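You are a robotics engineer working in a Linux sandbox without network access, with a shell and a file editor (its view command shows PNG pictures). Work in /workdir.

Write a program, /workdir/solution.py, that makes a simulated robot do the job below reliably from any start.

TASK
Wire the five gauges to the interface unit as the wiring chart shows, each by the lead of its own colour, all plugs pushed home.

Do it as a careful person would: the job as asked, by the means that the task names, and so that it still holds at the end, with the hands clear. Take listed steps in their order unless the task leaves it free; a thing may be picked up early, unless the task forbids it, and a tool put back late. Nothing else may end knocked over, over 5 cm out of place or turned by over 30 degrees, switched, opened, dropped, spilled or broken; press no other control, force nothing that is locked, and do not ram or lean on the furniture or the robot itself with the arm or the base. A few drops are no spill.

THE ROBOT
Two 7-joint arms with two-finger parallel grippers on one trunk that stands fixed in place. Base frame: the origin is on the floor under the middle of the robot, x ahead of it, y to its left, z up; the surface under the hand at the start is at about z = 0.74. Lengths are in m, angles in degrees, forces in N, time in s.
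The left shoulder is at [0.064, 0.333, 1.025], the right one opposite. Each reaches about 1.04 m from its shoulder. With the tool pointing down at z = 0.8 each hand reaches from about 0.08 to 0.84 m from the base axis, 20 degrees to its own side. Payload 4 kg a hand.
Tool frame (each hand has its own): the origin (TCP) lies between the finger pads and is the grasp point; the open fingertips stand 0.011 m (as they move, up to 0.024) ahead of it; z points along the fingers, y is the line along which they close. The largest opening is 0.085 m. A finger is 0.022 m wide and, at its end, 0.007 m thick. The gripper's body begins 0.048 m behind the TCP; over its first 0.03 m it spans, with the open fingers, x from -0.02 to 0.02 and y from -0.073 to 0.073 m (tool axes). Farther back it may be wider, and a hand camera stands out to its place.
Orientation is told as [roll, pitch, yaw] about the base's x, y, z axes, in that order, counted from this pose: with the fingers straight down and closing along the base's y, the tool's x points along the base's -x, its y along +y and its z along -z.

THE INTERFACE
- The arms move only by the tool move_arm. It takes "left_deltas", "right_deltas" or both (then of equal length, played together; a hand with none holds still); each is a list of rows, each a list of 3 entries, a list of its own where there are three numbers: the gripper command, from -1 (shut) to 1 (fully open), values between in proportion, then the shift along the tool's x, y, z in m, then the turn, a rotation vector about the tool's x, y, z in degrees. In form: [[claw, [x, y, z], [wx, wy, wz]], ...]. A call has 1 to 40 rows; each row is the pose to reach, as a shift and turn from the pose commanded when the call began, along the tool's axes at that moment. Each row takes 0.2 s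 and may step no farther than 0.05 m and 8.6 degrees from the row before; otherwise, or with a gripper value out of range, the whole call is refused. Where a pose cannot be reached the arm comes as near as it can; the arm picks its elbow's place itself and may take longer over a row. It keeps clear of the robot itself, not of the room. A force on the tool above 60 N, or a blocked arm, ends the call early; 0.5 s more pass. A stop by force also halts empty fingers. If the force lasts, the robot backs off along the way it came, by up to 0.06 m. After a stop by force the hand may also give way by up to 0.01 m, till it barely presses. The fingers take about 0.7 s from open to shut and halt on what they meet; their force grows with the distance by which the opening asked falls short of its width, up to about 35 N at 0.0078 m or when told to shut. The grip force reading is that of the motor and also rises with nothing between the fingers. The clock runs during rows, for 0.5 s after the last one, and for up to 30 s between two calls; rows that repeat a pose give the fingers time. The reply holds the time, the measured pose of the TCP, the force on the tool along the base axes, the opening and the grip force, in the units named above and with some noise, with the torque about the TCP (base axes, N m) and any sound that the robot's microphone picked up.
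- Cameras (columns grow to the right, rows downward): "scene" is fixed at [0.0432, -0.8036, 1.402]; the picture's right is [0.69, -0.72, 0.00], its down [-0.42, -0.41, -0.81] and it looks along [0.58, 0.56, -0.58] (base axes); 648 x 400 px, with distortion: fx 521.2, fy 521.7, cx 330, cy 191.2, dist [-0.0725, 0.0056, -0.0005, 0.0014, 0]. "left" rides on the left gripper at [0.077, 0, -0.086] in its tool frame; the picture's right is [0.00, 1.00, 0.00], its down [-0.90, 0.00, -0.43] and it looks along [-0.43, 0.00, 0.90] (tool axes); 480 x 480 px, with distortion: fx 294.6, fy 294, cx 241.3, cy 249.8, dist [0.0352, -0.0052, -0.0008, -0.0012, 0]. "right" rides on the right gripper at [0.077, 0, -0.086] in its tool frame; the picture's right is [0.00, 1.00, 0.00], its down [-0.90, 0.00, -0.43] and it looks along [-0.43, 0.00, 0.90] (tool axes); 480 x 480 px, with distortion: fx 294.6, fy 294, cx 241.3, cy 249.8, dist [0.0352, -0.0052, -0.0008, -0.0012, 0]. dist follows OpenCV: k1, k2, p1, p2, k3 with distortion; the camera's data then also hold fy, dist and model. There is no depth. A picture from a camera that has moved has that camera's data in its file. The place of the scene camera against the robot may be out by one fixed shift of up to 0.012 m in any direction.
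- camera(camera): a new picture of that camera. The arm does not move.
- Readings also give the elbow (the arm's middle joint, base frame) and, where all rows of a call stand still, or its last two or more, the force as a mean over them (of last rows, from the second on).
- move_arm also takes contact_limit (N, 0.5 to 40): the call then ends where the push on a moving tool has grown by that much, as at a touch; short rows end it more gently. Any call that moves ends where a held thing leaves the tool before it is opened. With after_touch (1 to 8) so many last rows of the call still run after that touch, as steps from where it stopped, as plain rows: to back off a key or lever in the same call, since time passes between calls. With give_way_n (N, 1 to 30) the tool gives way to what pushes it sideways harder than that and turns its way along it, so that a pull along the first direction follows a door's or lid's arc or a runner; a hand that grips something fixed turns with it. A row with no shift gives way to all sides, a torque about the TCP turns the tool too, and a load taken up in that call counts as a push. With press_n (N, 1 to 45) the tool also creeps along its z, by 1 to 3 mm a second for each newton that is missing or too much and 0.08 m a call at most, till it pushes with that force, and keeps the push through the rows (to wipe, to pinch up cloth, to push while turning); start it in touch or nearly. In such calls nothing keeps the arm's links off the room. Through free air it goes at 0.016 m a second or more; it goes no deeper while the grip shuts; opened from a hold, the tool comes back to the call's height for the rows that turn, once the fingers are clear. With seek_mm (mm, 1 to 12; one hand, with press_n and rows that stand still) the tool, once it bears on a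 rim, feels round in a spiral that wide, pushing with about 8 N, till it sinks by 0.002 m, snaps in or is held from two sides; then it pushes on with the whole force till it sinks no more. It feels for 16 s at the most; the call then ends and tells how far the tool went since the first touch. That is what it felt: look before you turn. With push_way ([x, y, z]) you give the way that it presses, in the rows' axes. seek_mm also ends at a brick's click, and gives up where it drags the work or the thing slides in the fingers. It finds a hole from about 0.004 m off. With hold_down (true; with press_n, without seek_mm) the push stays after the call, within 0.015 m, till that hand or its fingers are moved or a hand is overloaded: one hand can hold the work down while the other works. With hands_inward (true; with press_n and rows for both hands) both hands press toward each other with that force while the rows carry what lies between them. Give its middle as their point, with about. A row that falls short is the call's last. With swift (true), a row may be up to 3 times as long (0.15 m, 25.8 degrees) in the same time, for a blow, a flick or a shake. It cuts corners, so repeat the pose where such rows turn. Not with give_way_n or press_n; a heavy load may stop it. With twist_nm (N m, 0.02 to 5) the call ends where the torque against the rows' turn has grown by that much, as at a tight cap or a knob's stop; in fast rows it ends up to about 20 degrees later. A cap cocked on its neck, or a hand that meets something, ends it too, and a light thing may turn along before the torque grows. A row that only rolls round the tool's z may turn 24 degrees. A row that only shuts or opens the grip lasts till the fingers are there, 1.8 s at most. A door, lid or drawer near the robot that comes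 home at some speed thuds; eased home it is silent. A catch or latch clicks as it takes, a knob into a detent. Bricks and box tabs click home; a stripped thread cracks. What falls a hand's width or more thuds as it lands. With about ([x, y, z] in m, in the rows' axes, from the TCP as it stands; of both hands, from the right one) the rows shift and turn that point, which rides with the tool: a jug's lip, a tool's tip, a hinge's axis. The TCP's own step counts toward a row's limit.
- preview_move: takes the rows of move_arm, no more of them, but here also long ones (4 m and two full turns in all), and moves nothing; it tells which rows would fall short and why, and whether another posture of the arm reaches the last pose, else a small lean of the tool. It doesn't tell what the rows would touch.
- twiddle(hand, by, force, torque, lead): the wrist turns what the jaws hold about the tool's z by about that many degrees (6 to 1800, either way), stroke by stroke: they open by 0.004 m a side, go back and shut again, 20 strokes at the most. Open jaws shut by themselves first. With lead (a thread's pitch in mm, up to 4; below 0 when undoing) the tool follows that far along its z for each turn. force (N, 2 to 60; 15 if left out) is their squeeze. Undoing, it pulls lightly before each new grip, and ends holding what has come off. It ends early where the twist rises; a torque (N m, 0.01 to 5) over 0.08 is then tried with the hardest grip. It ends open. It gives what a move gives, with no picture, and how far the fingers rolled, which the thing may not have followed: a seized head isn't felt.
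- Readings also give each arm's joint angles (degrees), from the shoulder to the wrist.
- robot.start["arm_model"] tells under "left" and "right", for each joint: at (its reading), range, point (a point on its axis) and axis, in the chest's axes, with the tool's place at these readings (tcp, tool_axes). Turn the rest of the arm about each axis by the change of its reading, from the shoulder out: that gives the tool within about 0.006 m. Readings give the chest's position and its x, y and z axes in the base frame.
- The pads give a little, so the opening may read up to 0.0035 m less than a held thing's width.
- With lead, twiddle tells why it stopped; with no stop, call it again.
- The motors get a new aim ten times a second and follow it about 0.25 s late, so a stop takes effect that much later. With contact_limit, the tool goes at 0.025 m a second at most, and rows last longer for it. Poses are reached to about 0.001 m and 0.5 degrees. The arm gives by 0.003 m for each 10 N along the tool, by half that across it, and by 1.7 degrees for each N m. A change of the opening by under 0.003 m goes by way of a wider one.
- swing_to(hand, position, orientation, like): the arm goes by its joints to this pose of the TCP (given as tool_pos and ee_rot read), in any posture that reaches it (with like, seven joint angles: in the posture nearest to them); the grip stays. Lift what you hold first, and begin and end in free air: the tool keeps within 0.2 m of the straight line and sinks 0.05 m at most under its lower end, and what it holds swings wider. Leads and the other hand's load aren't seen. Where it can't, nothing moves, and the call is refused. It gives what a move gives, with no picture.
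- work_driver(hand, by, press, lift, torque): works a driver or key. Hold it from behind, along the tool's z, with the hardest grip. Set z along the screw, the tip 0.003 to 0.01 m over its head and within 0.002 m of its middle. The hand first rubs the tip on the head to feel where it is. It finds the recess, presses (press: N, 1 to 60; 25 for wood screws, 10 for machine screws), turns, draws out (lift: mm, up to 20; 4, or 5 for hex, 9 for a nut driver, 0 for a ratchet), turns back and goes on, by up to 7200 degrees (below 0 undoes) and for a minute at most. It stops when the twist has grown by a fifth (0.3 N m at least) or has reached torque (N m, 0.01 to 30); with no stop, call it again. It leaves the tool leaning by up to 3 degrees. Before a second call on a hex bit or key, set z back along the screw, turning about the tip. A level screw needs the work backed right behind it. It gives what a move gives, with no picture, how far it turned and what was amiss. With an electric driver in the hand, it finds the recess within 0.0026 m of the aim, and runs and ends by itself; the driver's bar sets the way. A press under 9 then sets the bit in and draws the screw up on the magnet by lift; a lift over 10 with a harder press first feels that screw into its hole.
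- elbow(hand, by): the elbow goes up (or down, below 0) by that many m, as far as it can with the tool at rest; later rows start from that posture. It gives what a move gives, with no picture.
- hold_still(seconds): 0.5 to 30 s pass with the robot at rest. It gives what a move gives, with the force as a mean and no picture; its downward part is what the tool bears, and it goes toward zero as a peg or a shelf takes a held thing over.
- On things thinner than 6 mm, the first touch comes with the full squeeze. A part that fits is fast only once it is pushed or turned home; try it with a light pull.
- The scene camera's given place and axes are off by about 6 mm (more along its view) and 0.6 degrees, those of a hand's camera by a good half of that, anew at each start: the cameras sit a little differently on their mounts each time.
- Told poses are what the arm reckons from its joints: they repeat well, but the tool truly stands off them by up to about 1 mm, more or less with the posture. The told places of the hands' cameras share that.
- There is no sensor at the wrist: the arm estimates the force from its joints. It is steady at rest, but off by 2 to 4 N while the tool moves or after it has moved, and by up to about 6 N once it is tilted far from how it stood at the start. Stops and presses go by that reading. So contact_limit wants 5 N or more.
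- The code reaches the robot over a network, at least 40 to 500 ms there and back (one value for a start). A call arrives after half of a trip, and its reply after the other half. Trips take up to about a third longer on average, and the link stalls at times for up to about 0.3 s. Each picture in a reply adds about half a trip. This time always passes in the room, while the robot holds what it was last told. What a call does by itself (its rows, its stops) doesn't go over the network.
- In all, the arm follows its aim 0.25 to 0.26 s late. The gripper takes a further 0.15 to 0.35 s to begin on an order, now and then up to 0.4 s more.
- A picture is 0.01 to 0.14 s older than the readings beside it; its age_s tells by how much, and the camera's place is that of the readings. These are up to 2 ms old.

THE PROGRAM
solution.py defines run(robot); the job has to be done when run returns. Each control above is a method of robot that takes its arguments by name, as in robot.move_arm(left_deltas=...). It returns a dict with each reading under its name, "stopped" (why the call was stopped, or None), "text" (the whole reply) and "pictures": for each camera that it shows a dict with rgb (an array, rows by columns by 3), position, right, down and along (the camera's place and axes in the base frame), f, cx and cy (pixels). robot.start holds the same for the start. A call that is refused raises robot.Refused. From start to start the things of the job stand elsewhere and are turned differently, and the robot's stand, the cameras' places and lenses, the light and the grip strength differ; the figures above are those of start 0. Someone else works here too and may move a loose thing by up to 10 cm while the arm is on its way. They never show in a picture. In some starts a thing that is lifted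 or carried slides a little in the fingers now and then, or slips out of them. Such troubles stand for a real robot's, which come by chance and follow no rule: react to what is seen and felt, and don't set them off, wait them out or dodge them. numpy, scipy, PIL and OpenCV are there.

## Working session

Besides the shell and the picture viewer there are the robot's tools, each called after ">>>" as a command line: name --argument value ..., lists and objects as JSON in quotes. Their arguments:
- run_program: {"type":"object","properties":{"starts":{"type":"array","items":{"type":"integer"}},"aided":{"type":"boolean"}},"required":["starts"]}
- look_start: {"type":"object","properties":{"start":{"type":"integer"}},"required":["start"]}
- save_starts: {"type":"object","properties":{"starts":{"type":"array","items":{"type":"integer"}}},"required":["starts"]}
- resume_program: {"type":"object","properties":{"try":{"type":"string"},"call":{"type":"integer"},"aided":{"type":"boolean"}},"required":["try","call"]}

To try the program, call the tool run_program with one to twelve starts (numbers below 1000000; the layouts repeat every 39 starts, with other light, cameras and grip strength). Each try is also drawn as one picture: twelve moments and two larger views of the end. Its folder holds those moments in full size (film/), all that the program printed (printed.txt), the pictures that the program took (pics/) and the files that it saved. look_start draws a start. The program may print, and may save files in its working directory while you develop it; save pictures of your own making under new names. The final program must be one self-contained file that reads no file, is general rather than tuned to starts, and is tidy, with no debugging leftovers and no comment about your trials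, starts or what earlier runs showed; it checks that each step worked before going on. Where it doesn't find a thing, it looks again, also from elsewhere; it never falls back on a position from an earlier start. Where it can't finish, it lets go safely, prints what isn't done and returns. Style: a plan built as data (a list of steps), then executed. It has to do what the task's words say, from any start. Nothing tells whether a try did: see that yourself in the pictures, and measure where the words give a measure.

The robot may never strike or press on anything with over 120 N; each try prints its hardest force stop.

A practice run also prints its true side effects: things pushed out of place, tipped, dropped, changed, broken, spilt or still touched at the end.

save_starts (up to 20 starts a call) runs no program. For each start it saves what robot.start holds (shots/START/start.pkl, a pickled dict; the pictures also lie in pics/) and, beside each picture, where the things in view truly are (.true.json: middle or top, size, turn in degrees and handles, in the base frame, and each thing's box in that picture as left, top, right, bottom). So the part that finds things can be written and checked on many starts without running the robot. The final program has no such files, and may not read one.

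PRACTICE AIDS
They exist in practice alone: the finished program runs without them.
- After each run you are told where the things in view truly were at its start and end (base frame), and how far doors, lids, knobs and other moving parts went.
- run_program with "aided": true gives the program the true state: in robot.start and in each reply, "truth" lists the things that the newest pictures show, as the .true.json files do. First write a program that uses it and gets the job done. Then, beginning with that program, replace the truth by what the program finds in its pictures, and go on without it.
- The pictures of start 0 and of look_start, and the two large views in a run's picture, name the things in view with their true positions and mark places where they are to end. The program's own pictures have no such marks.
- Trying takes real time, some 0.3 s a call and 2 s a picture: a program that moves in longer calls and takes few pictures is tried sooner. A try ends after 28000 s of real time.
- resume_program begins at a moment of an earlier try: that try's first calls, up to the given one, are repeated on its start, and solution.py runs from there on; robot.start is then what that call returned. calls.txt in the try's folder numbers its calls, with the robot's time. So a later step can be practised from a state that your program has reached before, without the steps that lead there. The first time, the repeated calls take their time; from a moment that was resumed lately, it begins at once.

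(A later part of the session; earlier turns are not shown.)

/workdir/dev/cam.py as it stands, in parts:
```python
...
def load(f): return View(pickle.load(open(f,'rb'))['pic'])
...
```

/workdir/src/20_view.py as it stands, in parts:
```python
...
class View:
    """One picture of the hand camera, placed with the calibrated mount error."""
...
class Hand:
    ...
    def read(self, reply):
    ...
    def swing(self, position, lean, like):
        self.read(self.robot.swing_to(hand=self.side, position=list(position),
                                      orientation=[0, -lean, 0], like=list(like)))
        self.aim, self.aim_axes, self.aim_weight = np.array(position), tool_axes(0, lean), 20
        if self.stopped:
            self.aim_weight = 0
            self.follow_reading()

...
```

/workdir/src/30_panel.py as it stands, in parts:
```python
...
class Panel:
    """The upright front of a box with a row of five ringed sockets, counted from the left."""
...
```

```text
5 0.14 [-0.0023 -0.      0.0013  0.0087  0.0045 -0.0043] [ 0.7118 -0.2712  0.7736] 1.38 [ 0.7164 -0.5462  0.7735] 0.07
   pose diff [ 0.0751  0.1265 -0.4947] [-0.0524 -0.0065 -0.0458] aim [ 0.4436 -0.25    0.042 ]
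5 0.11 [-0.0024  0.      0.0012  0.0087  0.0046 -0.0041] [ 0.7118 -0.2712  0.7737] 1.37 [ 0.7164 -0.5462  0.7735] 0.09
   pose diff [ 0.0965 -0.0913 -0.4438] [-0.0309  0.0022  0.0251] aim [ 0.2088  0.293  -0.1565]
   pose diff [ 0.2625 -0.3002  0.0219] [-0.0023 -0.0283 -0.0135] aim [-0.1554  0.5272 -0.4828]
   pose diff [ 0.1869 -0.0065  0.3524] [ 0.0059  0.0205 -0.0242] aim [ 0.4244  0.2378 -0.1933]

start 30: the program ran to its end; ended at 47 s after 23 calls; force stops 0; side effects: none; picture: runs/008_start30/film.png
truly, at the start (base frame, m): yellow lead middle [0.544, -0.108, 0.744]; yellow plug middle [0.672, -0.05, 0.747], turned -76.0 degrees; yellow plug middle [0.684, -0.1, 0.747], turned -80.0 degrees; red lead middle [0.557, -0.173, 0.743]; red plug middle [0.689, -0.147, 0.747], turned -88.0 degrees; red plug middle [0.702, -0.194, 0.747], turned -91.0 degrees; white lead middle [0.47, -0.358, 0.742]; white plug middle [0.611, -0.342, 0.747], turned -98.0 degrees; white plug middle [0.605, -0.394, 0.747], turned -96.0 degrees; green lead middle [0.562, -0.335, 0.743]; green plug middle [0.702, -0.349, 0.747], turned -105.0 degrees; green plug middle [0.688, -0.399, 0.747], turned -109.0 degrees; blue lead middle [0.556, -0.534, 0.743]; blue plug middle [0.696, -0.531, 0.747], turned -99.0 degrees; blue plug middle [0.688, -0.582, 0.747], turned -99.0 degrees
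truly, at the end (base frame, m): yellow lead middle [0.544, -0.108, 0.744]; yellow plug middle [0.672, -0.05, 0.747], turned -76.0 degrees; yellow plug middle [0.684, -0.1, 0.747], turned -80.0 degrees; red lead middle [0.557, -0.173, 0.743]; red plug middle [0.689, -0.147, 0.747], turned -88.0 degrees; red plug middle [0.702, -0.194, 0.747], turned -91.0 degrees; white lead middle [0.47, -0.358, 0.742]; white plug middle [0.611, -0.342, 0.747], turned -98.0 degrees; white plug middle [0.605, -0.394, 0.747], turned -96.0 degrees; green lead middle [0.562, -0.335, 0.743]; green plug middle [0.702, -0.349, 0.747], turned -105.0 degrees; green plug middle [0.688, -0.399, 0.747], turned -109.0 degrees; gauge frame middle [0.806, -0.172, 0.819], turned -90.0 degrees; white lamp module middle [0.729, 0.085, 0.75], turned 90.0 degrees; red lamp module middle [0.783, 0.085, 0.75], turned 90.0 degrees; green lamp module middle [0.729, 0.139, 0.75], turned 90.0 degrees
   pose diff [ 0.1159 -0.5037  0.0727] [-0.0438 -0.0661  0.015 ] aim [0.3382 0.2857 0.095 ]
[True, True] Panel(name='gauge frame', pitch=0.055, ring_outer=0.0121, dark_rings=False, width=0.28, height=0.158, middle=array([ 0.7596, -0.1696,  0.7716]), yaw=np.float64(0.0)) Panel(name='interface unit', pitch=0.041, ring_outer=0.011, dark_rings=True, width=0.212, height=0.072, middle=array([ 0.7516, -0.4362,  0.7709]), yaw=np.float64(-2.1210963966614536))
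   pose diff [-0.0026 -0.6024  0.3019] [0.0552 0.1634 0.0376] aim [-0.1065  0.1506 -0.5011]
5 0.02 [ 0.     -0.0002  0.0008 -0.0066 -0.0011 -0.0001] [ 0.7623 -0.1694  0.774 ] 0.08 [ 0.7544 -0.4373  0.7737] -1.98
   pose diff [-0.3208 -0.5527 -0.1774] [-0.0454  0.01    0.0835] aim [0.0459 0.8481 0.318 ]
9 0.03 [-0.002   0.0012  0.0014 -0.0053 -0.0013  0.0008] [ 0.7635 -0.1714  0.7743] 0.02 [ 0.7547 -0.4392  0.7742] -2.08
   pose diff [ 0.6392 -0.2057  0.0648] [ 0.0378 -0.0212  0.0259] aim [ 0.0879  0.2672 -0.1053]
5 0.04 [-0.0017  0.0014  0.0011 -0.0054 -0.0014  0.0009] [ 0.7635 -0.1711  0.7747] 0.01 [ 0.7548 -0.4391  0.7746] -2.1
   pose diff [0.8287 0.3043 0.2207] [ 0.0154 -0.0992  0.0168] aim [-0.2831 -0.3599 -0.0089]
6 0.04 [-0.0017  0.0013  0.0011 -0.0057 -0.0013  0.0005] [ 0.7635 -0.1711  0.7746] 0.04 [ 0.7549 -0.439   0.7746] -2.06
   pose diff [-0.3446 -0.4521  0.379 ] [-0.0706  0.0467  0.0487] aim [0.4122 0.174  0.0115]
5 0.03 [-0.0017  0.0013  0.0011 -0.0056 -0.0013  0.0005] [ 0.7635 -0.1711  0.7746] 0.04 [ 0.7549 -0.439   0.7746] -2.06
   pose diff [ 0.2344 -0.0475  0.3291] [-0.1385  0.0935 -0.0308] aim [-0.1112 -0.7117 -0.4599]
5 0.04 [-0.0017  0.0011  0.0012 -0.0057 -0.0013  0.0005] [ 0.7635 -0.1711  0.7744] 0.04 [ 0.7549 -0.439   0.7744] -2.04
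   pose diff [ 0.323  -0.106  -0.0292] [0.0087 0.0325 0.0266] aim [-0.2016 -0.0087  0.1952]
   pose diff [ 0.3888 -0.5512 -0.2119] [-0.1159 -0.0075 -0.0934] aim [0.2282 0.3141 0.1931]
   pose diff [ 0.2074 -0.4987  0.206 ] [-0.0336  0.0052 -0.0066] aim [ 0.0351  0.4111 -0.0967]

start 32: the program ran to its end; ended at 46 s after 23 calls; force stops 0; side effects: none; picture: runs/008_start32/film.png
truly, at the start (base frame, m): yellow lead middle [0.404, -0.189, 0.743]; yellow plug middle [0.507, -0.093, 0.747], turned -58.0 degrees; yellow plug middle [0.535, -0.137, 0.747], turned -58.0 degrees; red lead middle [0.327, -0.306, 0.742]; red plug middle [0.467, -0.293, 0.747], turned -95.0 degrees; red plug middle [0.463, -0.344, 0.747], turned -95.0 degrees; white lead middle [0.4, -0.36, 0.743]; white plug middle [0.532, -0.343, 0.747], turned -82.0 degrees; white plug middle [0.54, -0.394, 0.747], turned -82.0 degrees; green lead middle [0.391, -0.442, 0.743]; green plug middle [0.531, -0.431, 0.747], turned -96.0 degrees; green plug middle [0.526, -0.482, 0.747], turned -96.0 degrees; blue lead middle [0.424, -0.532, 0.743]; blue plug middle [0.564, -0.517, 0.747], turned -94.0 degrees; blue plug middle [0.56, -0.569, 0.747], turned -94.0 degrees; white lamp module middle [0.579, 0.035, 0.75], turned 90.0 degrees
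truly, at the end (base frame, m): yellow lead middle [0.404, -0.189, 0.743]; yellow plug middle [0.507, -0.093, 0.747], turned -58.0 degrees; yellow plug middle [0.535, -0.137, 0.747], turned -58.0 degrees; red lead middle [0.327, -0.306, 0.742]; red plug middle [0.467, -0.293, 0.747], turned -95.0 degrees; red plug middle [0.463, -0.344, 0.747], turned -95.0 degrees; white lead middle [0.4, -0.36, 0.743]; white plug middle [0.532, -0.343, 0.747], turned -82.0 degrees; white plug middle [0.54, -0.394, 0.747], turned -82.0 degrees; green lead middle [0.391, -0.442, 0.743]; green plug middle [0.531, -0.431, 0.747], turned -96.0 degrees; green plug middle [0.526, -0.482, 0.747], turned -96.0 degrees; blue lead middle [0.424, -0.532, 0.743]; blue plug middle [0.564, -0.517, 0.747], turned -94.0 degrees; blue plug middle [0.56, -0.569, 0.747], turned -94.0 degrees; gauge frame middle [0.643, -0.22, 0.819], turned -88.0 degrees
   pose diff [-0.1201  0.257  -0.112 ] [-0.0054 -0.0122 -0.0484] aim [ 0.4749 -0.6994 -0.2073]
[True, True] Panel(name='gauge frame', pitch=0.055, ring_outer=0.0121, dark_rings=False, width=0.28, height=0.158, middle=array([ 0.6011, -0.2283,  0.7667]), yaw=np.float64(1.606002989282249)) Panel(name='interface unit', pitch=0.041, ring_outer=0.011, dark_rings=True, width=0.212, height=0.072, middle=array([ 0.6127, -0.5043,  0.7674]), yaw=np.float64(0.0))
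   pose diff [ 0.0558  0.2512 -0.1731] [-0.027   0.0811 -0.0107] aim [ 0.3173  0.2693 -0.0382]
6 0.03 [-0.0001  0.0019 -0.0028  0.0001  0.0115 -0.0001] [ 0.5985 -0.2234  0.7709] 1.75 [ 0.6127 -0.4997  0.7702] 0.14
   pose diff [ 0.1367  0.1637 -0.0079] [-0.0117 -0.0609  0.0673] aim [ 0.1476 -0.1009 -0.1562]
7 0.06 [-0.0008  0.0012 -0.0029  0.001   0.0109  0.0005] [ 0.5979 -0.2242  0.7701] 1.73 [ 0.6114 -0.5002  0.7699] 0.05
   pose diff [-0.5046  0.2448  0.3797] [-0.0456  0.0232 -0.0771] aim [-0.149  -0.2664 -0.0899]
5 0.12 [ 0.0025  0.0043 -0.0049  0.0001  0.0061  0.005 ] [ 0.5991 -0.2222  0.7739] 1.34 [ 0.6108 -0.4985  0.7733] -0.5
   pose diff [-0.2717  0.0897  0.2593] [ 0.0241  0.0255 -0.0718] aim [ 0.1727  0.7503 -0.1972]
7 0.09 [ 0.0022  0.0033 -0.0048 -0.0033  0.0091 -0.0006] [ 0.599  -0.222   0.7738] 1.77 [ 0.6124 -0.4984  0.7738] -0.09
   pose diff [ 0.4598 -0.0667  0.0666] [-0.0923 -0.0215  0.0132] aim [-0.3787 -0.3021  0.3456]
5 0.1 [ 0.0025  0.0034 -0.0049 -0.0029  0.0086 -0.    ] [ 0.599  -0.2219  0.7739] 1.73 [ 0.6123 -0.4983  0.7737] -0.07
   pose diff [ 0.031  -0.0699 -0.153 ] [-0.0199 -0.0302 -0.0165] aim [-0.0928  0.0286  0.0098]
5 0.18 [ 0.0022  0.0043 -0.0052 -0.0024  0.0091  0.0008] [ 0.5991 -0.2219  0.7747] 1.69 [ 0.6121 -0.498   0.7746] -0.1
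   pose diff [-0.1527  0.3497  0.2132] [-0.0356 -0.019   0.0124] aim [-0.0737 -0.1109  0.5154]
   pose diff [ 0.1301  0.2774 -0.0987] [ 0.0336 -0.0488  0.0469] aim [-0.0863 -0.1252 -0.2897]
   pose diff [-0.1406  0.6221 -0.0457] [0.0766 0.0104 0.0324] aim [ 0.6869 -0.222   0.0967]

start 33: the program ran to its end; ended at 52 s after 23 calls; force stops 0; side effects: none; picture: runs/008_start33/film.png
truly, at the start (base frame, m): yellow lead middle [0.5, -0.048, 0.743]; yellow plug middle [0.641, -0.055, 0.747], turned -103.0 degrees; yellow plug middle [0.629, -0.106, 0.747], turned -103.0 degrees; red lead middle [0.507, -0.215, 0.743]; red plug middle [0.635, -0.157, 0.747], turned -76.0 degrees; red plug middle [0.648, -0.208, 0.747], turned -77.0 degrees; white lead middle [0.456, -0.261, 0.744]; white plug middle [0.606, -0.255, 0.747], turned -93.0 degrees; white plug middle [0.578, -0.307, 0.747], turned -96.0 degrees; green lead middle [0.499, -0.429, 0.743]; green plug middle [0.618, -0.354, 0.747], turned -68.0 degrees; green plug middle [0.638, -0.402, 0.747], turned -68.0 degrees; blue lead middle [0.528, -0.598, 0.743]; blue plug middle [0.629, -0.5, 0.747], turned -57.0 degrees; blue plug middle [0.658, -0.543, 0.747], turned -57.0 degrees; interface unit middle [0.756, -0.448, 0.776], turned -90.0 degrees
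truly, at the end (base frame, m): yellow lead middle [0.5, -0.048, 0.743]; yellow plug middle [0.641, -0.055, 0.747], turned -103.0 degrees; yellow plug middle [0.629, -0.106, 0.747], turned -103.0 degrees; red lead middle [0.507, -0.215, 0.743]; red plug middle [0.635, -0.157, 0.747], turned -76.0 degrees; red plug middle [0.648, -0.208, 0.747], turned -77.0 degrees; white lead middle [0.456, -0.261, 0.744]; white plug middle [0.606, -0.255, 0.747], turned -93.0 degrees; white plug middle [0.578, -0.307, 0.747], turned -96.0 degrees; green lead middle [0.499, -0.429, 0.743]; green plug middle [0.618, -0.354, 0.747], turned -68.0 degrees; green plug middle [0.638, -0.402, 0.747], turned -68.0 degrees; blue lead middle [0.528, -0.598, 0.743]; blue plug middle [0.629, -0.5, 0.747], turned -57.0 degrees; blue plug middle [0.658, -0.543, 0.747], turned -57.0 degrees; gauge frame middle [0.756, -0.172, 0.819], turned -90.0 degrees
   pose diff [ 0.2115 -0.0576 -0.1014] [-0.0294 -0.0737  0.013 ] aim [-0.1438  0.1272 -0.6193]
[True, True] Panel(name='gauge frame', pitch=0.055, ring_outer=0.0121, dark_rings=False, width=0.28, height=0.158, middle=array([ 0.7094, -0.1686,  0.7764]), yaw=np.float64(0.0)) Panel(name='interface unit', pitch=0.041, ring_outer=0.011, dark_rings=True, width=0.212, height=0.072, middle=array([ 0.7114, -0.444 ,  0.774 ]), yaw=np.float64(-1.0479766460065212))
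   pose diff [ 0.0653 -0.1797 -0.0645] [-0.0123  0.0858 -0.0332] aim [ 0.1257 -0.017  -0.2225]
5 0.03 [ 0.     -0.0009  0.0012 -0.0038 -0.0028 -0.0009] [ 0.7122 -0.1698  0.7746] 0.1 [ 0.7132 -0.4461  0.7741] 0.1
   pose diff [ 0.2038  0.0419 -0.6084] [-0.0322 -0.0316  0.1233] aim [ 0.4115 -0.0453  0.5942]
8 0.05 [-0.001   0.0003  0.0024 -0.0011 -0.0035 -0.0006] [ 0.7135 -0.171   0.7738] 0.13 [ 0.7142 -0.4474  0.7735] 0.03
   pose diff [-0.2867 -0.2665 -0.293 ] [-0.0347 -0.0193  0.0536] aim [-0.0962 -0.4615  0.3295]
5 0.04 [-0.0017 -0.0001  0.0033 -0.0001 -0.0034 -0.001 ] [ 0.7135 -0.1718  0.7728] 0.13 [ 0.7142 -0.448   0.7726] 0.09
   pose diff [-0.4009  0.1431 -0.2074] [-0.0416 -0.0266  0.0654] aim [-0.0607 -0.4382 -0.2787]
6 0.06 [-0.0018 -0.0004  0.0034 -0.0006 -0.003  -0.0014] [ 0.7134 -0.1718  0.7727] 0.15 [ 0.714  -0.4476  0.7727] 0.11
   pose diff [ 0.537   0.5004 -0.3095] [0.0041 0.0798 0.0904] aim [-0.1492 -0.0603  0.6275]
5 0.11 [-0.0013 -0.0001  0.0031 -0.0001 -0.004  -0.0006] [ 0.7134 -0.1715  0.7729] 0.07 [ 0.7136 -0.4475  0.7729] 0.06
   pose diff [0.0163 0.0832 0.2122] [-0.0986  0.0765 -0.0299] aim [-0.4838 -0.2219  0.2985]
5 0.1 [-0.0013 -0.0001  0.0031 -0.0002 -0.0039 -0.0007] [ 0.7134 -0.1715  0.7729] 0.08 [ 0.7136 -0.4475  0.773 ] 0.05
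   pose diff [-0.026  -0.6079 -0.316 ] [-0.1625  0.0522  0.0511] aim [-0.1181  0.4171  0.209 ]
   pose diff [ 0.1378 -0.0234  0.1303] [0.0534 0.054  0.0698] aim [ 0.2857  0.1286 -0.2897]
   pose diff [-0.1497 -0.3313 -0.0413] [ 0.0468  0.0706 -0.0289] aim [-0.0039  0.2254 -0.0967]
```

```bash
cd /workdir
python3 - <<'EOF'
import pickle,glob,numpy as np,cv2
from PIL import Image
ims=[pickle.load(open(f,'rb'))['pics'][7]['rgb'][:330][::-1,::-1] for f in sorted(glob.glob('runs/008_*/setup.pkl'))]
M=np.vstack([np.hstack(ims[r*4:r*4+4]) for r in range(3)])
Image.fromarray(cv2.resize(M,None,fx=0.8,fy=0.8,interpolation=cv2.INTER_AREA)).save('v/m.png')
EOF
```

```text
(no output)
```

View /workdir/v/m.png

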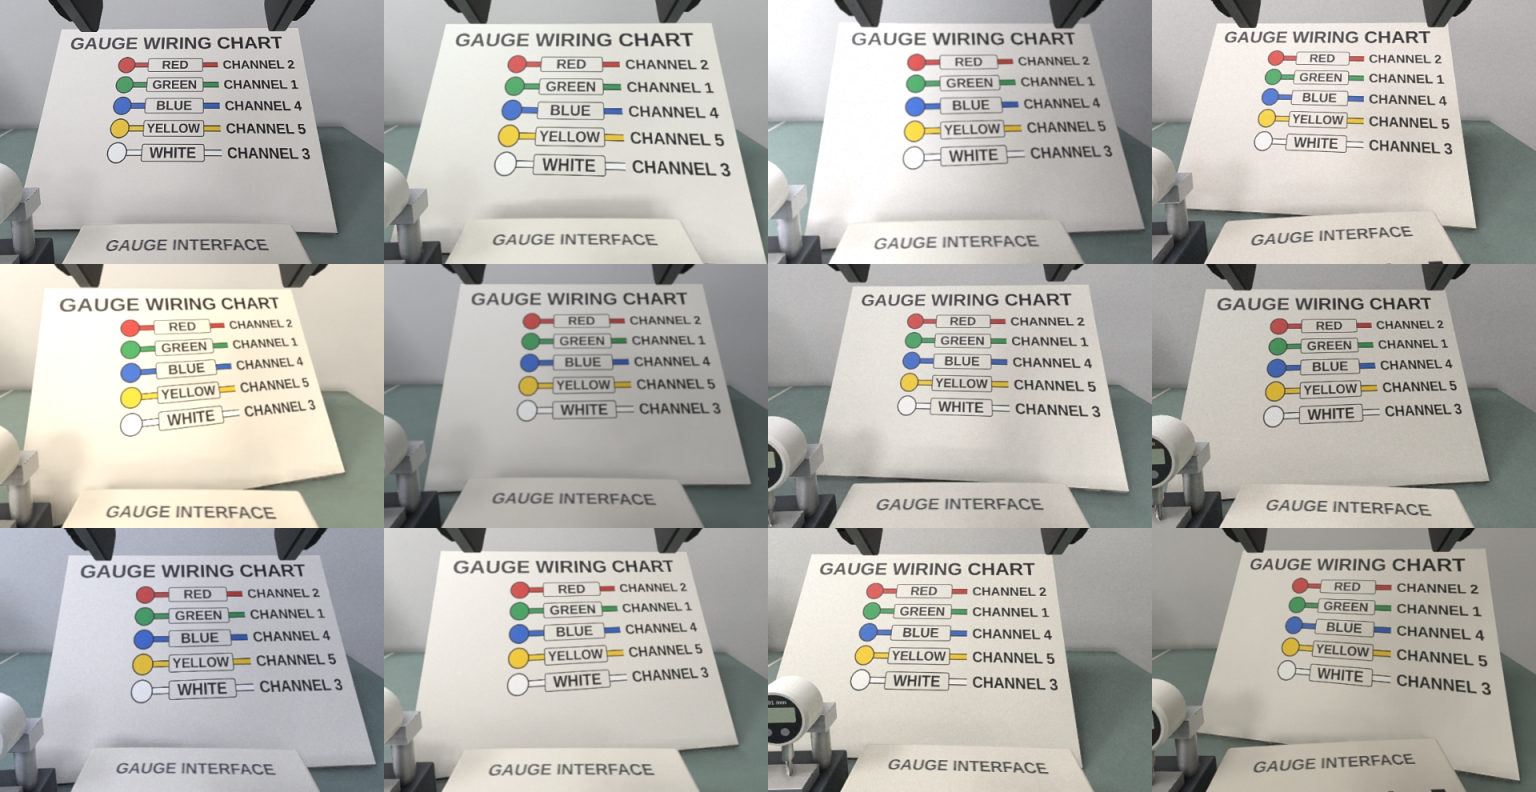

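```bash
cd /workdir && ls && cat src/10_head.py src/20_view.py
```

```text
dev
pics
runs
shots
solution.py
src
start0
v
"""Wire five gauges to the interface unit as the wiring chart shows.

The right hand does the work, guided by its own camera.  It finds the sockets,
calibrates the camera on them, reads the chart and builds a list of steps, one
for each plug, which it then works off and finally inspects.
"""
import itertools
from dataclasses import dataclass, field

import cv2
import numpy as np
from scipy import ndimage, optimize
from scipy.spatial.transform import Rotation

# Sizes of the things (m).  Lengths along a plug count from the middle of its body.
BENCH_ABOUT = 0.74
SOCKET_HEIGHT = 0.034
RING_INNER = 0.0074
BODY_RADIUS, BODY_HALF = 0.007, 0.014
BOOT_RADIUS, BOOT_END_RADIUS, BOOT_END = 0.0045, 0.003, -0.0235
PIN_TIP = 0.023
CABLE_RADIUS, CABLE_LENGTH = 0.002, 0.46

# The hand.
FULL_OPENING = 0.085
FINGER_REACH = 0.025
FINGER_HALF_WIDTH = 0.011
WORK_LEAN = 15.0
CLEAR_ROWS = 262

# Share of red, green and blue in each lead's colour, after balancing on the bench.
HUES = {
    "red": (0.57, 0.22, 0.21),
    "green": (0.23, 0.47, 0.30),
    "blue": (0.20, 0.28, 0.52),
    "yellow": (0.48, 0.37, 0.15),
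}
COLOURS = (*HUES, "white")

UP = np.array([0.0, 0.0, 1.0])
TOOL_DOWN = np.diag([-1.0, 1.0, -1.0])


class Setback(Exception):
    """A step did not work out."""


def unit(vector):
    return vector / (np.linalg.norm(vector, axis=-1, keepdims=True) + 1e-12)


def wrap(degrees):
    return (degrees + 180.0) % 360.0 - 180.0


def bearing(yaw, pitch=0.0):
    """Unit vectors with this heading and rise, in degrees."""
    yaw, pitch = np.broadcast_arrays(np.radians(yaw), np.radians(pitch))
    return np.stack([np.cos(yaw) * np.cos(pitch), np.sin(yaw) * np.cos(pitch), np.sin(pitch)], -1)


def tool_axes(yaw, lean, roll=0.0):
    """Tool axes with the fingers leaning forward by `lean` along the heading `yaw`."""
    return Rotation.from_euler("xyz", [roll, -lean, yaw], degrees=True).as_matrix() @ TOOL_DOWN


def peaks(score, least, spacing, most):
    """Indices of the highest local maxima of a score map, best first."""
    found = np.argwhere((score >= least) & (score == ndimage.maximum_filter(score, spacing)))
    return found[np.argsort(-score[tuple(found.T)])][:most]


# ---------------------------------------------------------------- camera and hand

class View:
    """One picture of the hand camera, placed with the calibrated mount error."""

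    def __init__(self, picture, mount_error):
        self.rgb = np.asarray(picture["rgb"], np.float32)
        self.told_position = np.array(picture["position"], float)
        self.told_axes = np.array([picture[k] for k in ("right", "down", "along")], float).T
        self.focal = np.array([picture["f"], picture.get("fy", picture["f"])])
        self.middle = np.array([picture["cx"], picture["cy"]])
        self.distortion = np.array(picture.get("dist", np.zeros(5)), float)
        self.place(mount_error)

    def place(self, mount_error):
        self.position = self.told_position + self.told_axes @ mount_error[:3]
        self.axes = self.told_axes @ Rotation.from_rotvec(mount_error[3:]).as_matrix()

    def project(self, points):
        local = (points - self.position) @ self.axes
        depth = np.maximum(local[..., 2], 1e-3)
        x, y = np.clip(local[..., 0] / depth, -1.5, 1.5), np.clip(local[..., 1] / depth, -1.5, 1.5)
        k1, k2, p1, p2, k3 = self.distortion
        r2 = x * x + y * y
        gain = 1 + r2 * (k1 + r2 * (k2 + r2 * k3))
        bent = [x * gain + 2 * p1 * x * y + p2 * (r2 + 2 * x * x),
                y * gain + 2 * p2 * x * y + p1 * (r2 + 2 * y * y)]
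        return np.stack(bent, -1) * self.focal + self.middle

    def at_pixels(self, pixels, image=None):
        """Colours at these pixels; nan outside the picture."""
        flat = pixels.reshape(-1, 2).astype(np.float32)
        grid = np.pad(flat, ((0, -len(flat) % 1024), (0, 0))).reshape(-1, 1024, 2)
        colours = cv2.remap(self.rgb if image is None else image, grid, None, cv2.INTER_LINEAR,
                            borderValue=(np.nan,) * 3)
        return colours.reshape(-1, 3)[:len(flat)].reshape(*pixels.shape[:-1], 3)

    def at(self, points):
        return self.at_pixels(self.project(points))

    def clear_at(self, points):
        """Colours of these points; nan also in the rows where the fingers show."""
        return self.at_pixels(self.project(points), self.rgb[:CLEAR_ROWS])


class Hand:
    """One arm, moved through poses in the base frame."""

    def __init__(self, robot, side):
        self.robot, self.side = robot, side
        self.read(robot.start)
        self.aim, self.aim_axes, self.aim_weight = self.position, self.axes, 100
        self.width = min(self.opening, FULL_OPENING)
        self.mount_error = np.zeros(6)
        view = View(robot.start["pictures"][side], self.mount_error)
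        self.camera_offset = self.axes.T @ (view.position - self.position)
        self.camera_axes = self.axes.T @ view.axes

    def read(self, reply):
        self.position = np.array(reply[self.side + "_tool_pos"])
        turn = Rotation.from_euler("xyz", reply[self.side + "_ee_rot"], degrees=True)
        self.axes = turn.as_matrix() @ TOOL_DOWN
        self.force = np.array(reply[self.side + "_wrist_force"])
        self.opening = reply[self.side + "_opening"]
        self.stopped = reply["stopped"]
        self.heard = str(reply.get("heard", ""))

    def follow_reading(self):
        """Draw the reckoned commanded pose toward the measured one, as a running mean."""
        self.aim_weight += 1
        turn = Rotation.from_matrix(self.aim_axes.T @ self.axes).as_rotvec()
        self.aim = self.aim + (self.position - self.aim) / self.aim_weight
        self.aim_axes = self.aim_axes @ Rotation.from_rotvec(turn / self.aim_weight).as_matrix()

    def play(self, poses, touching=False, **options):
        """One call through these poses; true if nothing stopped it."""
        claw = 2 * self.width / FULL_OPENING - 1
        rows = [[claw, (self.aim_axes.T @ (position - self.aim)).tolist(),
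                 Rotation.from_matrix(self.aim_axes.T @ axes).as_rotvec(degrees=True).tolist()]
                for position, axes in poses]
        self.read(self.robot.move_arm(**{self.side + "_deltas": rows}, **options))
        self.aim, self.aim_axes = poses[-1]
        astray = (np.linalg.norm(self.position - self.aim) > 0.006
                  or np.abs(self.axes - self.aim_axes).max() > 0.06)
        if self.stopped or "press_n" in options or (astray and not touching):
            self.aim_weight = 0
        if self.aim_weight == 0 or not touching:
            self.follow_reading()
        return not self.stopped

    def travel(self, waypoints, step=0.04, rest=0, **options):
        """Straight lines through (position, axes) waypoints; true if nothing stopped it."""
        poses = [(self.aim, self.aim_axes)]
        for position, axes in waypoints:
            begin, begin_axes = poses[-1]
            shift = np.asarray(position, float) - begin
            turn = Rotation.from_matrix(begin_axes.T @ axes).as_rotvec()
            count = int(max(np.linalg.norm(shift) / step, np.linalg.norm(turn) / np.radians(8))) + 1
            poses += [(begin + shift * part, begin_axes @ Rotation.from_rotvec(turn * part).as_matrix())
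                      for part in np.arange(1, count + 1) / count]
        poses = poses[1:] + poses[-1:] * rest
        return all(self.play(poses[k:k + 40], **options) for k in range(0, len(poses), 40))

    def move(self, position, axes=None, **options):
        return self.travel([(position, self.aim_axes if axes is None else axes)], **options)

    def shift(self, by, **options):
        return self.move(self.aim + by, **options)

    def grip(self, width):
        self.width = width
        self.play([(self.aim, self.aim_axes)], touching=True)

    def swing(self, position, lean, like):
        self.read(self.robot.swing_to(hand=self.side, position=list(position),
                                      orientation=[0, -lean, 0], like=list(like)))
        self.aim, self.aim_axes, self.aim_weight = np.array(position), tool_axes(0, lean), 20
        if self.stopped:
            self.aim_weight = 0
            self.follow_reading()

    def look(self):
        return View(self.robot.camera(camera=self.side)["pictures"][self.side], self.mount_error)

    def look_from(self, eye, yaw=0.0, lean=0.0):
        """Bring the camera to `eye` and take a picture."""
        axes = tool_axes(yaw, lean)
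        if not self.move(np.asarray(eye) - axes @ self.camera_offset, axes, rest=1):
            raise Setback("the hand was stopped on its way to take a look")
        return self.look()

    def pose_in(self, view):
        """The tool's pose at the moment of a picture."""
        axes = view.told_axes @ self.camera_axes.T
        return view.told_position - axes @ self.camera_offset, axes
```

```bash
cd /workdir && cat src/30_panel.py dev/s1.py dev/mont.py && ls dev runs runs/008_start0 runs/005_start0 && nproc && free -g
```

```text
# ---------------------------------------------------------------- sockets

@dataclass(eq=False)
class Panel:
    """The upright front of a box with a row of five ringed sockets, counted from the left."""
    name: str
    pitch: float
    ring_outer: float
    dark_rings: bool
    width: float
    height: float
    middle: np.ndarray = None
    yaw: float = 0.0

    @property
    def inward(self):
        return bearing(self.yaw)

    @property
    def right(self):
        return bearing(self.yaw - 90)

    def hole(self, index):
        return self.middle + (index - 2) * self.pitch * self.right

    def spokes(self, count):
        angle = np.arange(count)[:, None] * 2 * np.pi / count
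        return np.cos(angle) * self.right + np.sin(angle) * UP


def ring_contrast(view, panel, centres, hidden_share):
    """How clearly a ring stands out round each centre, and the colour by which it does."""
    spokes = panel.spokes(16)
    radii = (0.0054, (RING_INNER + panel.ring_outer) / 2, panel.ring_outer + 0.002)
    inside, ring, outside = (view.at(centres[..., None, :] + spokes * r) for r in radii)
    over_inside, over_outside = np.nan_to_num(ring - inside), np.nan_to_num(ring - outside)
    tint = unit((over_inside + over_outside).mean(-2))
    steps = np.minimum((over_inside * tint[..., None, :]).sum(-1), (over_outside * tint[..., None, :]).sum(-1))
    hidden = int(hidden_share * len(spokes))
    contrast = np.sort(steps, -1)[..., hidden:hidden + 6].mean(-1)
    return np.where((tint.max(-1) < 0) == panel.dark_rings, contrast, 0.0), tint


def find_panel(view, panel, height):
    """Search a whole picture for the panel's row of rings; true if it was found and placed."""
    xs, ys = np.arange(0.10, 0.62, 0.003), np.arange(-0.42, 0.42, 0.002)
    grid = np.stack(np.meshgrid(xs + view.position[0], ys + view.position[1], [height], indexing="ij"), -1)[:, :, 0]
    score = np.concatenate([ring_contrast(view, panel, part, 0.1)[0] for part in np.array_split(grid, 12)])
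    cells = tuple(peaks(score, 6.0, 9, 40).T)
    rings, strengths = grid[cells], score[cells]
    rows = []
    for first, last in itertools.permutations(rings, 2):
        span = last - first
        stretch = np.linalg.norm(span) / (4 * panel.pitch)
        if abs(stretch - 1) < 0.15 and -span[1] > 1.5 * abs(span[0]):
            gaps = np.linalg.norm(np.linspace(first, last, 5)[:, None] - rings, axis=-1)
            if gaps.min(1).max() < 0.006:
                rows.append((strengths[gaps.argmin(1)].sum(), first, last, stretch))
    if not rows:
        return False
    _, first, last, stretch = max(rows, key=lambda row: row[0])
    panel.middle = view.position + ((first + last) / 2 - view.position) / stretch
    panel.yaw = np.degrees(np.arctan2(last[0] - first[0], first[1] - last[1]))
    return True


def find_ring(view, panel, index, reach):
    """The point of the panel's plane at which a socket's ring is seen, or None."""
    offsets = np.arange(-reach, reach + 1e-6, 0.001)
    centres = (panel.hole(index) + offsets[:, None, None] * panel.right + offsets[:, None] * UP).reshape(-1, 3)
    contrast, tints = ring_contrast(view, panel, centres, 0.25)
    best = contrast.argmax()
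    if contrast[best] < 15:
        return None
    centre, spokes = centres[best], panel.spokes(40)
    plane = np.array([panel.right, UP])
    radii = np.arange(0.004, 0.0155, 0.0001)
    for _ in range(2):
        profile = view.at(centre + spokes[:, None] * radii[:, None]) @ tints[best]
        slope = np.nan_to_num(ndimage.gaussian_filter1d(profile, 4, axis=1, order=1))
        misses = np.array([radii[np.where(np.abs(radii - edge) < 0.002, sign * slope, -np.inf).argmax(1)] - edge
                           for edge, sign in ((RING_INNER, 1), (panel.ring_outer, -1))]) * 1000
        fit = optimize.least_squares(lambda q: (misses - q[2:, None] - spokes @ plane.T @ q[:2]).ravel(),
                                     np.zeros(4), loss="cauchy", f_scale=0.2)
        centre = centre + fit.x[:2] @ plane / 1000
    return centre if np.mean(np.abs(fit.fun) < 0.4) > 0.6 else None


def ring_sightings(view, panels, reach):
    """(view, panel, index, pixel) for every ring that a picture shows."""
    found = [(panel, index, find_ring(view, panel, index, reach)) for panel in panels for index in range(5)]
    return [(view, panel, index, view.project(point)) for panel, index, point in found if point is not None]


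def adjust(sightings, panels, mount_error, height, height_doubt):
    """Fit the camera's mount error and the panels' places; gives the error and the misfit in pixels."""
    views = {sighting[0] for sighting in sightings}

    def misfit(values):
        for view in views:
            view.place(values[:6])
        for panel, place in zip(panels, values[6:].reshape(-1, 4)):
            panel.middle, panel.yaw = place[:3].copy(), np.degrees(place[3])
        pixels = [view.project(panel.hole(index)) - pixel for view, panel, index, pixel in sightings]
        pixels = np.ravel(pixels) / 0.5
        return np.r_[np.sign(pixels) * np.sqrt(2 * np.hypot(1, pixels) - 2), values[:3] / 0.006,
                     values[3:6] / 0.02, (values[8::4] - height) / height_doubt]

    begin = np.r_[mount_error, np.ravel([[*panel.middle, np.radians(panel.yaw)] for panel in panels])]
    values = optimize.least_squares(misfit, begin, x_scale=1e-3, max_nfev=40).x
    return values[:6], 0.5 * np.median(np.abs(misfit(values)[:2 * len(sightings)]))


import pickle
def run(robot):
    np.set_printoptions(precision=4,suppress=True,linewidth=200)
    cam=robot.camera; store=[]
    R=Hand(robot,'right'); L=Hand(robot,'left')
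    def look():
        pic=dict(cam(camera='right')['pictures']['right']); store.append(pic); v=View(pic,R.mount_error)
        p,a=R.pose_in(v); print('   pose diff',(p-R.position)*1e3,Rotation.from_matrix(a.T@R.axes).as_rotvec(degrees=True),'aim',(R.position-R.aim)*1e3)
        return v
    R.look=look
    L.move([0.33,0.30,1.10],tool_axes(20,0))
    R.move([0.52,-0.35,1.02],tool_axes(0,50))
    R.swing([0.52,-0.35,1.02],50,[-76,31,-96,133,-76,-35,-93])
    G=Panel('gauge frame',0.055,0.0121,False,0.28,0.158); I=Panel('interface unit',0.041,0.011,True,0.212,0.072)
    v=R.look_from([0.31,-0.35,1.04],0,35)
    h=BENCH_ABOUT+SOCKET_HEIGHT
    ok=[find_panel(v,p,h) for p in (G,I)]; print(ok,G,I)
    if all(ok):
        S=ring_sightings(v,(G,I),0.006)
        for p,yaw,lean,dist in ((G,0,15,0.25),(G,-35,35,0.24),(G,35,35,0.24),(I,35,35,0.24),(I,-35,35,0.24),(I,0,20,0.2)):
            v=R.look_from(p.middle-dist*bearing(p.yaw+yaw,lean-73),p.yaw+yaw,lean)
            s=ring_sightings(v,(G,I),0.013); S+=s
            R.mount_error,e=adjust(S,(G,I),R.mount_error,h,0.01); print(len(s),round(e,2),R.mount_error,G.middle,round(G.yaw,2),I.middle,round(I.yaw,2))
        R.look_from(I.middle-0.13*I.inward+0.23*UP,0,55)
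        for dy in (-0.15,0.15):
            R.look_from([G.middle[0]-0.2,(G.hole(0)[1]+I.hole(4)[1])/2+dy,1.13])
    pickle.dump(dict(pics=store,mount=R.mount_error,G=(G.middle,G.yaw),I=(I.middle,I.yaw)),open('setup.pkl','wb'))
import sys,pickle,numpy as np,cv2
from PIL import Image
out,cols,scale=sys.argv[1],int(sys.argv[2]),float(sys.argv[3])
ims=[]
for f in sys.argv[4:]:
    im=pickle.load(open(f,'rb'))['pic']['rgb'] if f.endswith('pkl') else np.array(Image.open(f).convert('RGB'))
    im=cv2.resize(np.ascontiguousarray(im),None,fx=scale,fy=scale,interpolation=cv2.INTER_CUBIC if scale>=1 else cv2.INTER_AREA)
    cv2.putText(im,f.split('/')[-1].rsplit('.',1)[0],(3,14),0,0.5,(255,0,255),1)
    ims.append(im)
h=max(i.shape[0] for i in ims);w=max(i.shape[1] for i in ims)
rows=(len(ims)+cols-1)//cols
M=np.zeros((rows*h,cols*w,3),np.uint8)
for k,i in enumerate(ims): M[k//cols*h:k//cols*h+i.shape[0],k%cols*w:k%cols*w+i.shape[1]]=i
Image.fromarray(M).save(out)
dev:
base.py
cam.py
e1.py
e2.py
e3.py
kin.py
mont.py
s1.py
t_ring.py

runs:
002_start1
004_start0
005_start0
006_start1
007_start30
008_start0
008_start11
008_start12
008_start17
008_start24
008_start25
008_start3
008_start30
008_start32
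008_start33
008_start7
008_start8

runs/005_start0:
a.pkl
b.pkl
c.pkl
calls.txt
d.pkl
e.pkl
f.pkl
film
film.png
g.pkl
h.pkl
i.pkl
j.pkl
k.pkl
pics
printed.txt
solution.py

runs/008_start0:
calls.txt
film
film.png
pics
printed.txt
setup.pkl
solution.py
2
               total        used        free      shared  buff/cache   available
Mem:               3           0           3           0           0           3
Swap:              0           0           0
```

```bash
cd /workdir && cat > dev/ld.py <<'EOF'
import glob,pickle,json,sys,time
src=''.join(open(f).read() for f in sorted(glob.glob('/workdir/src/*.py')))
exec(compile(src,'SRC','exec'))
from PIL import Image
np.set_printoptions(precision=4,suppress=True,linewidth=200)
def load(d):
    s=pickle.load(open(d+'/setup.pkl','rb'))
    G=Panel('gauge frame',0.055,0.0121,False,0.28,0.158,*s['G']); I=Panel('interface unit',0.041,0.011,True,0.212,0.072,*s['I'])
    return [View(p,s['mount']) for p in s['pics']],G,I
def mont(ims,cols,out='/workdir/v/m.png',scale=1,labels=None):
    ims=[np.ascontiguousarray(np.clip(np.nan_to_num(i),0,255).astype(np.uint8)) for i in ims]
    ims=[np.dstack([i]*3) if i.ndim==2 else i for i in ims]
    if scale!=1: ims=[cv2.resize(i,None,fx=scale,fy=scale,interpolation=cv2.INTER_CUBIC if scale>1 else cv2.INTER_AREA) for i in ims]
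    if labels:
        for i,l in zip(ims,labels): cv2.putText(i,str(l),(3,14),0,0.5,(255,0,255),1)
    h=max(i.shape[0] for i in ims)+2;w=max(i.shape[1] for i in ims)+2
    rows=(len(ims)+cols-1)//cols
    M=np.zeros((rows*h,cols*w,3),np.uint8)
    for k,i in enumerate(ims): M[k//cols*h:k//cols*h+i.shape[0],k%cols*w:k%cols*w+i.shape[1]]=i
    Image.fromarray(M).save(out)
SETUPS=sorted(glob.glob('/workdir/runs/008_start*'),key=lambda d:int(d.split('start')[1]))
EOF
python3 -c "
exec(open('dev/ld.py').read())
V,G,I=load(SETUPS[0])
mont([V[k].rgb[::-1,::-1] for k in (0,7,8,9)],2,scale=1.5)
"; ls shots/0/pics; python3 -c "
import json
j=json.load(open('/workdir/shots/0/pics/000_scene.true.json'))
print(json.dumps(j)[:3000])"
```

```text
000_left.json
000_left.png
000_left.true.json
000_right.json
000_right.png
000_right.true.json
000_scene.json
000_scene.png
000_scene.true.json
{"time_s": 0.0, "things": [{"name": "yellow lead", "centre": [0.468, -0.072, 0.743], "corners": [[0.375, -0.09, 0.742], [0.581, -0.105, 0.748], [0.589, -0.056, 0.747], [0.374, -0.042, 0.742]], "top_z": 0.748, "box": [169, 181, 271, 239]}, {"name": "yellow plug", "centre": [0.61, -0.059, 0.747], "size": [0.014, 0.014, 0.046], "yaw": -96.0, "tilt": 90, "foot_top_z": [0.74, 0.754], "box": [258, 173, 276, 183]}, {"name": "yellow plug", "centre": [0.602, -0.107, 0.747], "size": [0.014, 0.014, 0.046], "yaw": -96.0, "tilt": 89, "foot_top_z": [0.739, 0.755], "box": [270, 183, 288, 194]}, {"name": "red lead", "centre": [0.485, -0.115, 0.743], "corners": [[0.391, -0.086, 0.746], [0.574, -0.198, 0.747], [0.597, -0.153, 0.747], [0.414, -0.046, 0.742]], "top_z": 0.747, "box": [184, 198, 299, 234]}, {"name": "red plug", "centre": [0.615, -0.164, 0.747], "size": [0.014, 0.014, 0.046], "yaw": -121.0, "tilt": 90, "foot_top_z":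 [0.739, 0.755], "box": [291, 193, 313, 202]}, {"name": "red plug", "centre": [0.593, -0.209, 0.747], "size": [0.014, 0.014, 0.046], "yaw": -120.0, "tilt": 90, "foot_top_z": [0.739, 0.755], "box": [298, 207, 321, 216]}, {"name": "white lead", "centre": [0.482, -0.243, 0.743], "corners": [[0.386, -0.235, 0.742], [0.586, -0.303, 0.747], [0.601, -0.253, 0.747], [0.401, -0.19, 0.742]], "top_z": 0.747, "box": [225, 219, 342, 275]}, {"name": "white plug", "centre": [0.622, -0.259, 0.747], "size": [0.014, 0.014, 0.046], "yaw": -107.0, "tilt": 90, "foot_top_z": [0.74, 0.754], "box": [327, 211, 349, 221]}, {"name": "white plug", "centre": [0.607, -0.309, 0.747], "size": [0.014, 0.014, 0.046], "yaw": -107.0, "tilt": 90, "foot_top_z": [0.74, 0.754], "box": [341, 225, 363, 236]}, {"name": "green lead", "centre": [0.528, -0.339, 0.743], "corners": [[0.433, -0.33, 0.742], [0.631, -0.401, 0.747], [0.647, -0.352, 0.747], [0.448, -0.285, 0.742]], "top_z": 0.747, "box": [280, 230, 397, 289]}, {"name": "green plug", "centre": [0.668, -0.358, 0.747], "size": [0.014, 0.014, 0.046], "yaw": -108.0, "tilt": 90, "foot_top_z": [0.74, 0.754], "box": [381, 222, 403, 233]}, {"name": "green plug", "centre": [0.651, -0.408, 0.747], "size": [0.014, 0.014, 0.046], "yaw": -108.0, "tilt": 90, "foot_top_z": [0.74, 0.754], "box": [397, 237, 418, 249]}, {"name": "blue lead", "centre": [0.523, -0.541, 0.743], "corners": [[0.427, -0.528, 0.742], [0.435, -0.572, 0.742], [0.642, -0.557, 0.747], [0.637, -0.505, 0.747]], "top_z": 0.747, "box": [379, 273, 475, 372]}, {"name": "blue plug", "centre": [0.658, -0.503, 0.747], "size": [0.014, 0.014, 0.046], "yaw": -85.0, "tilt": 90, "foot_top_z": [0.74, 0.754], "box": [446, 258, 461, 275]}, {"name": "blue plug", "centre": [0.663, -0.555, 0.747], "size": [0.014, 0.014, 0.046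], "yaw": -85.0, "tilt": 90, "foot_top_z": [0.74, 0.754], "box": [473, 271, 488, 289]}]}
```

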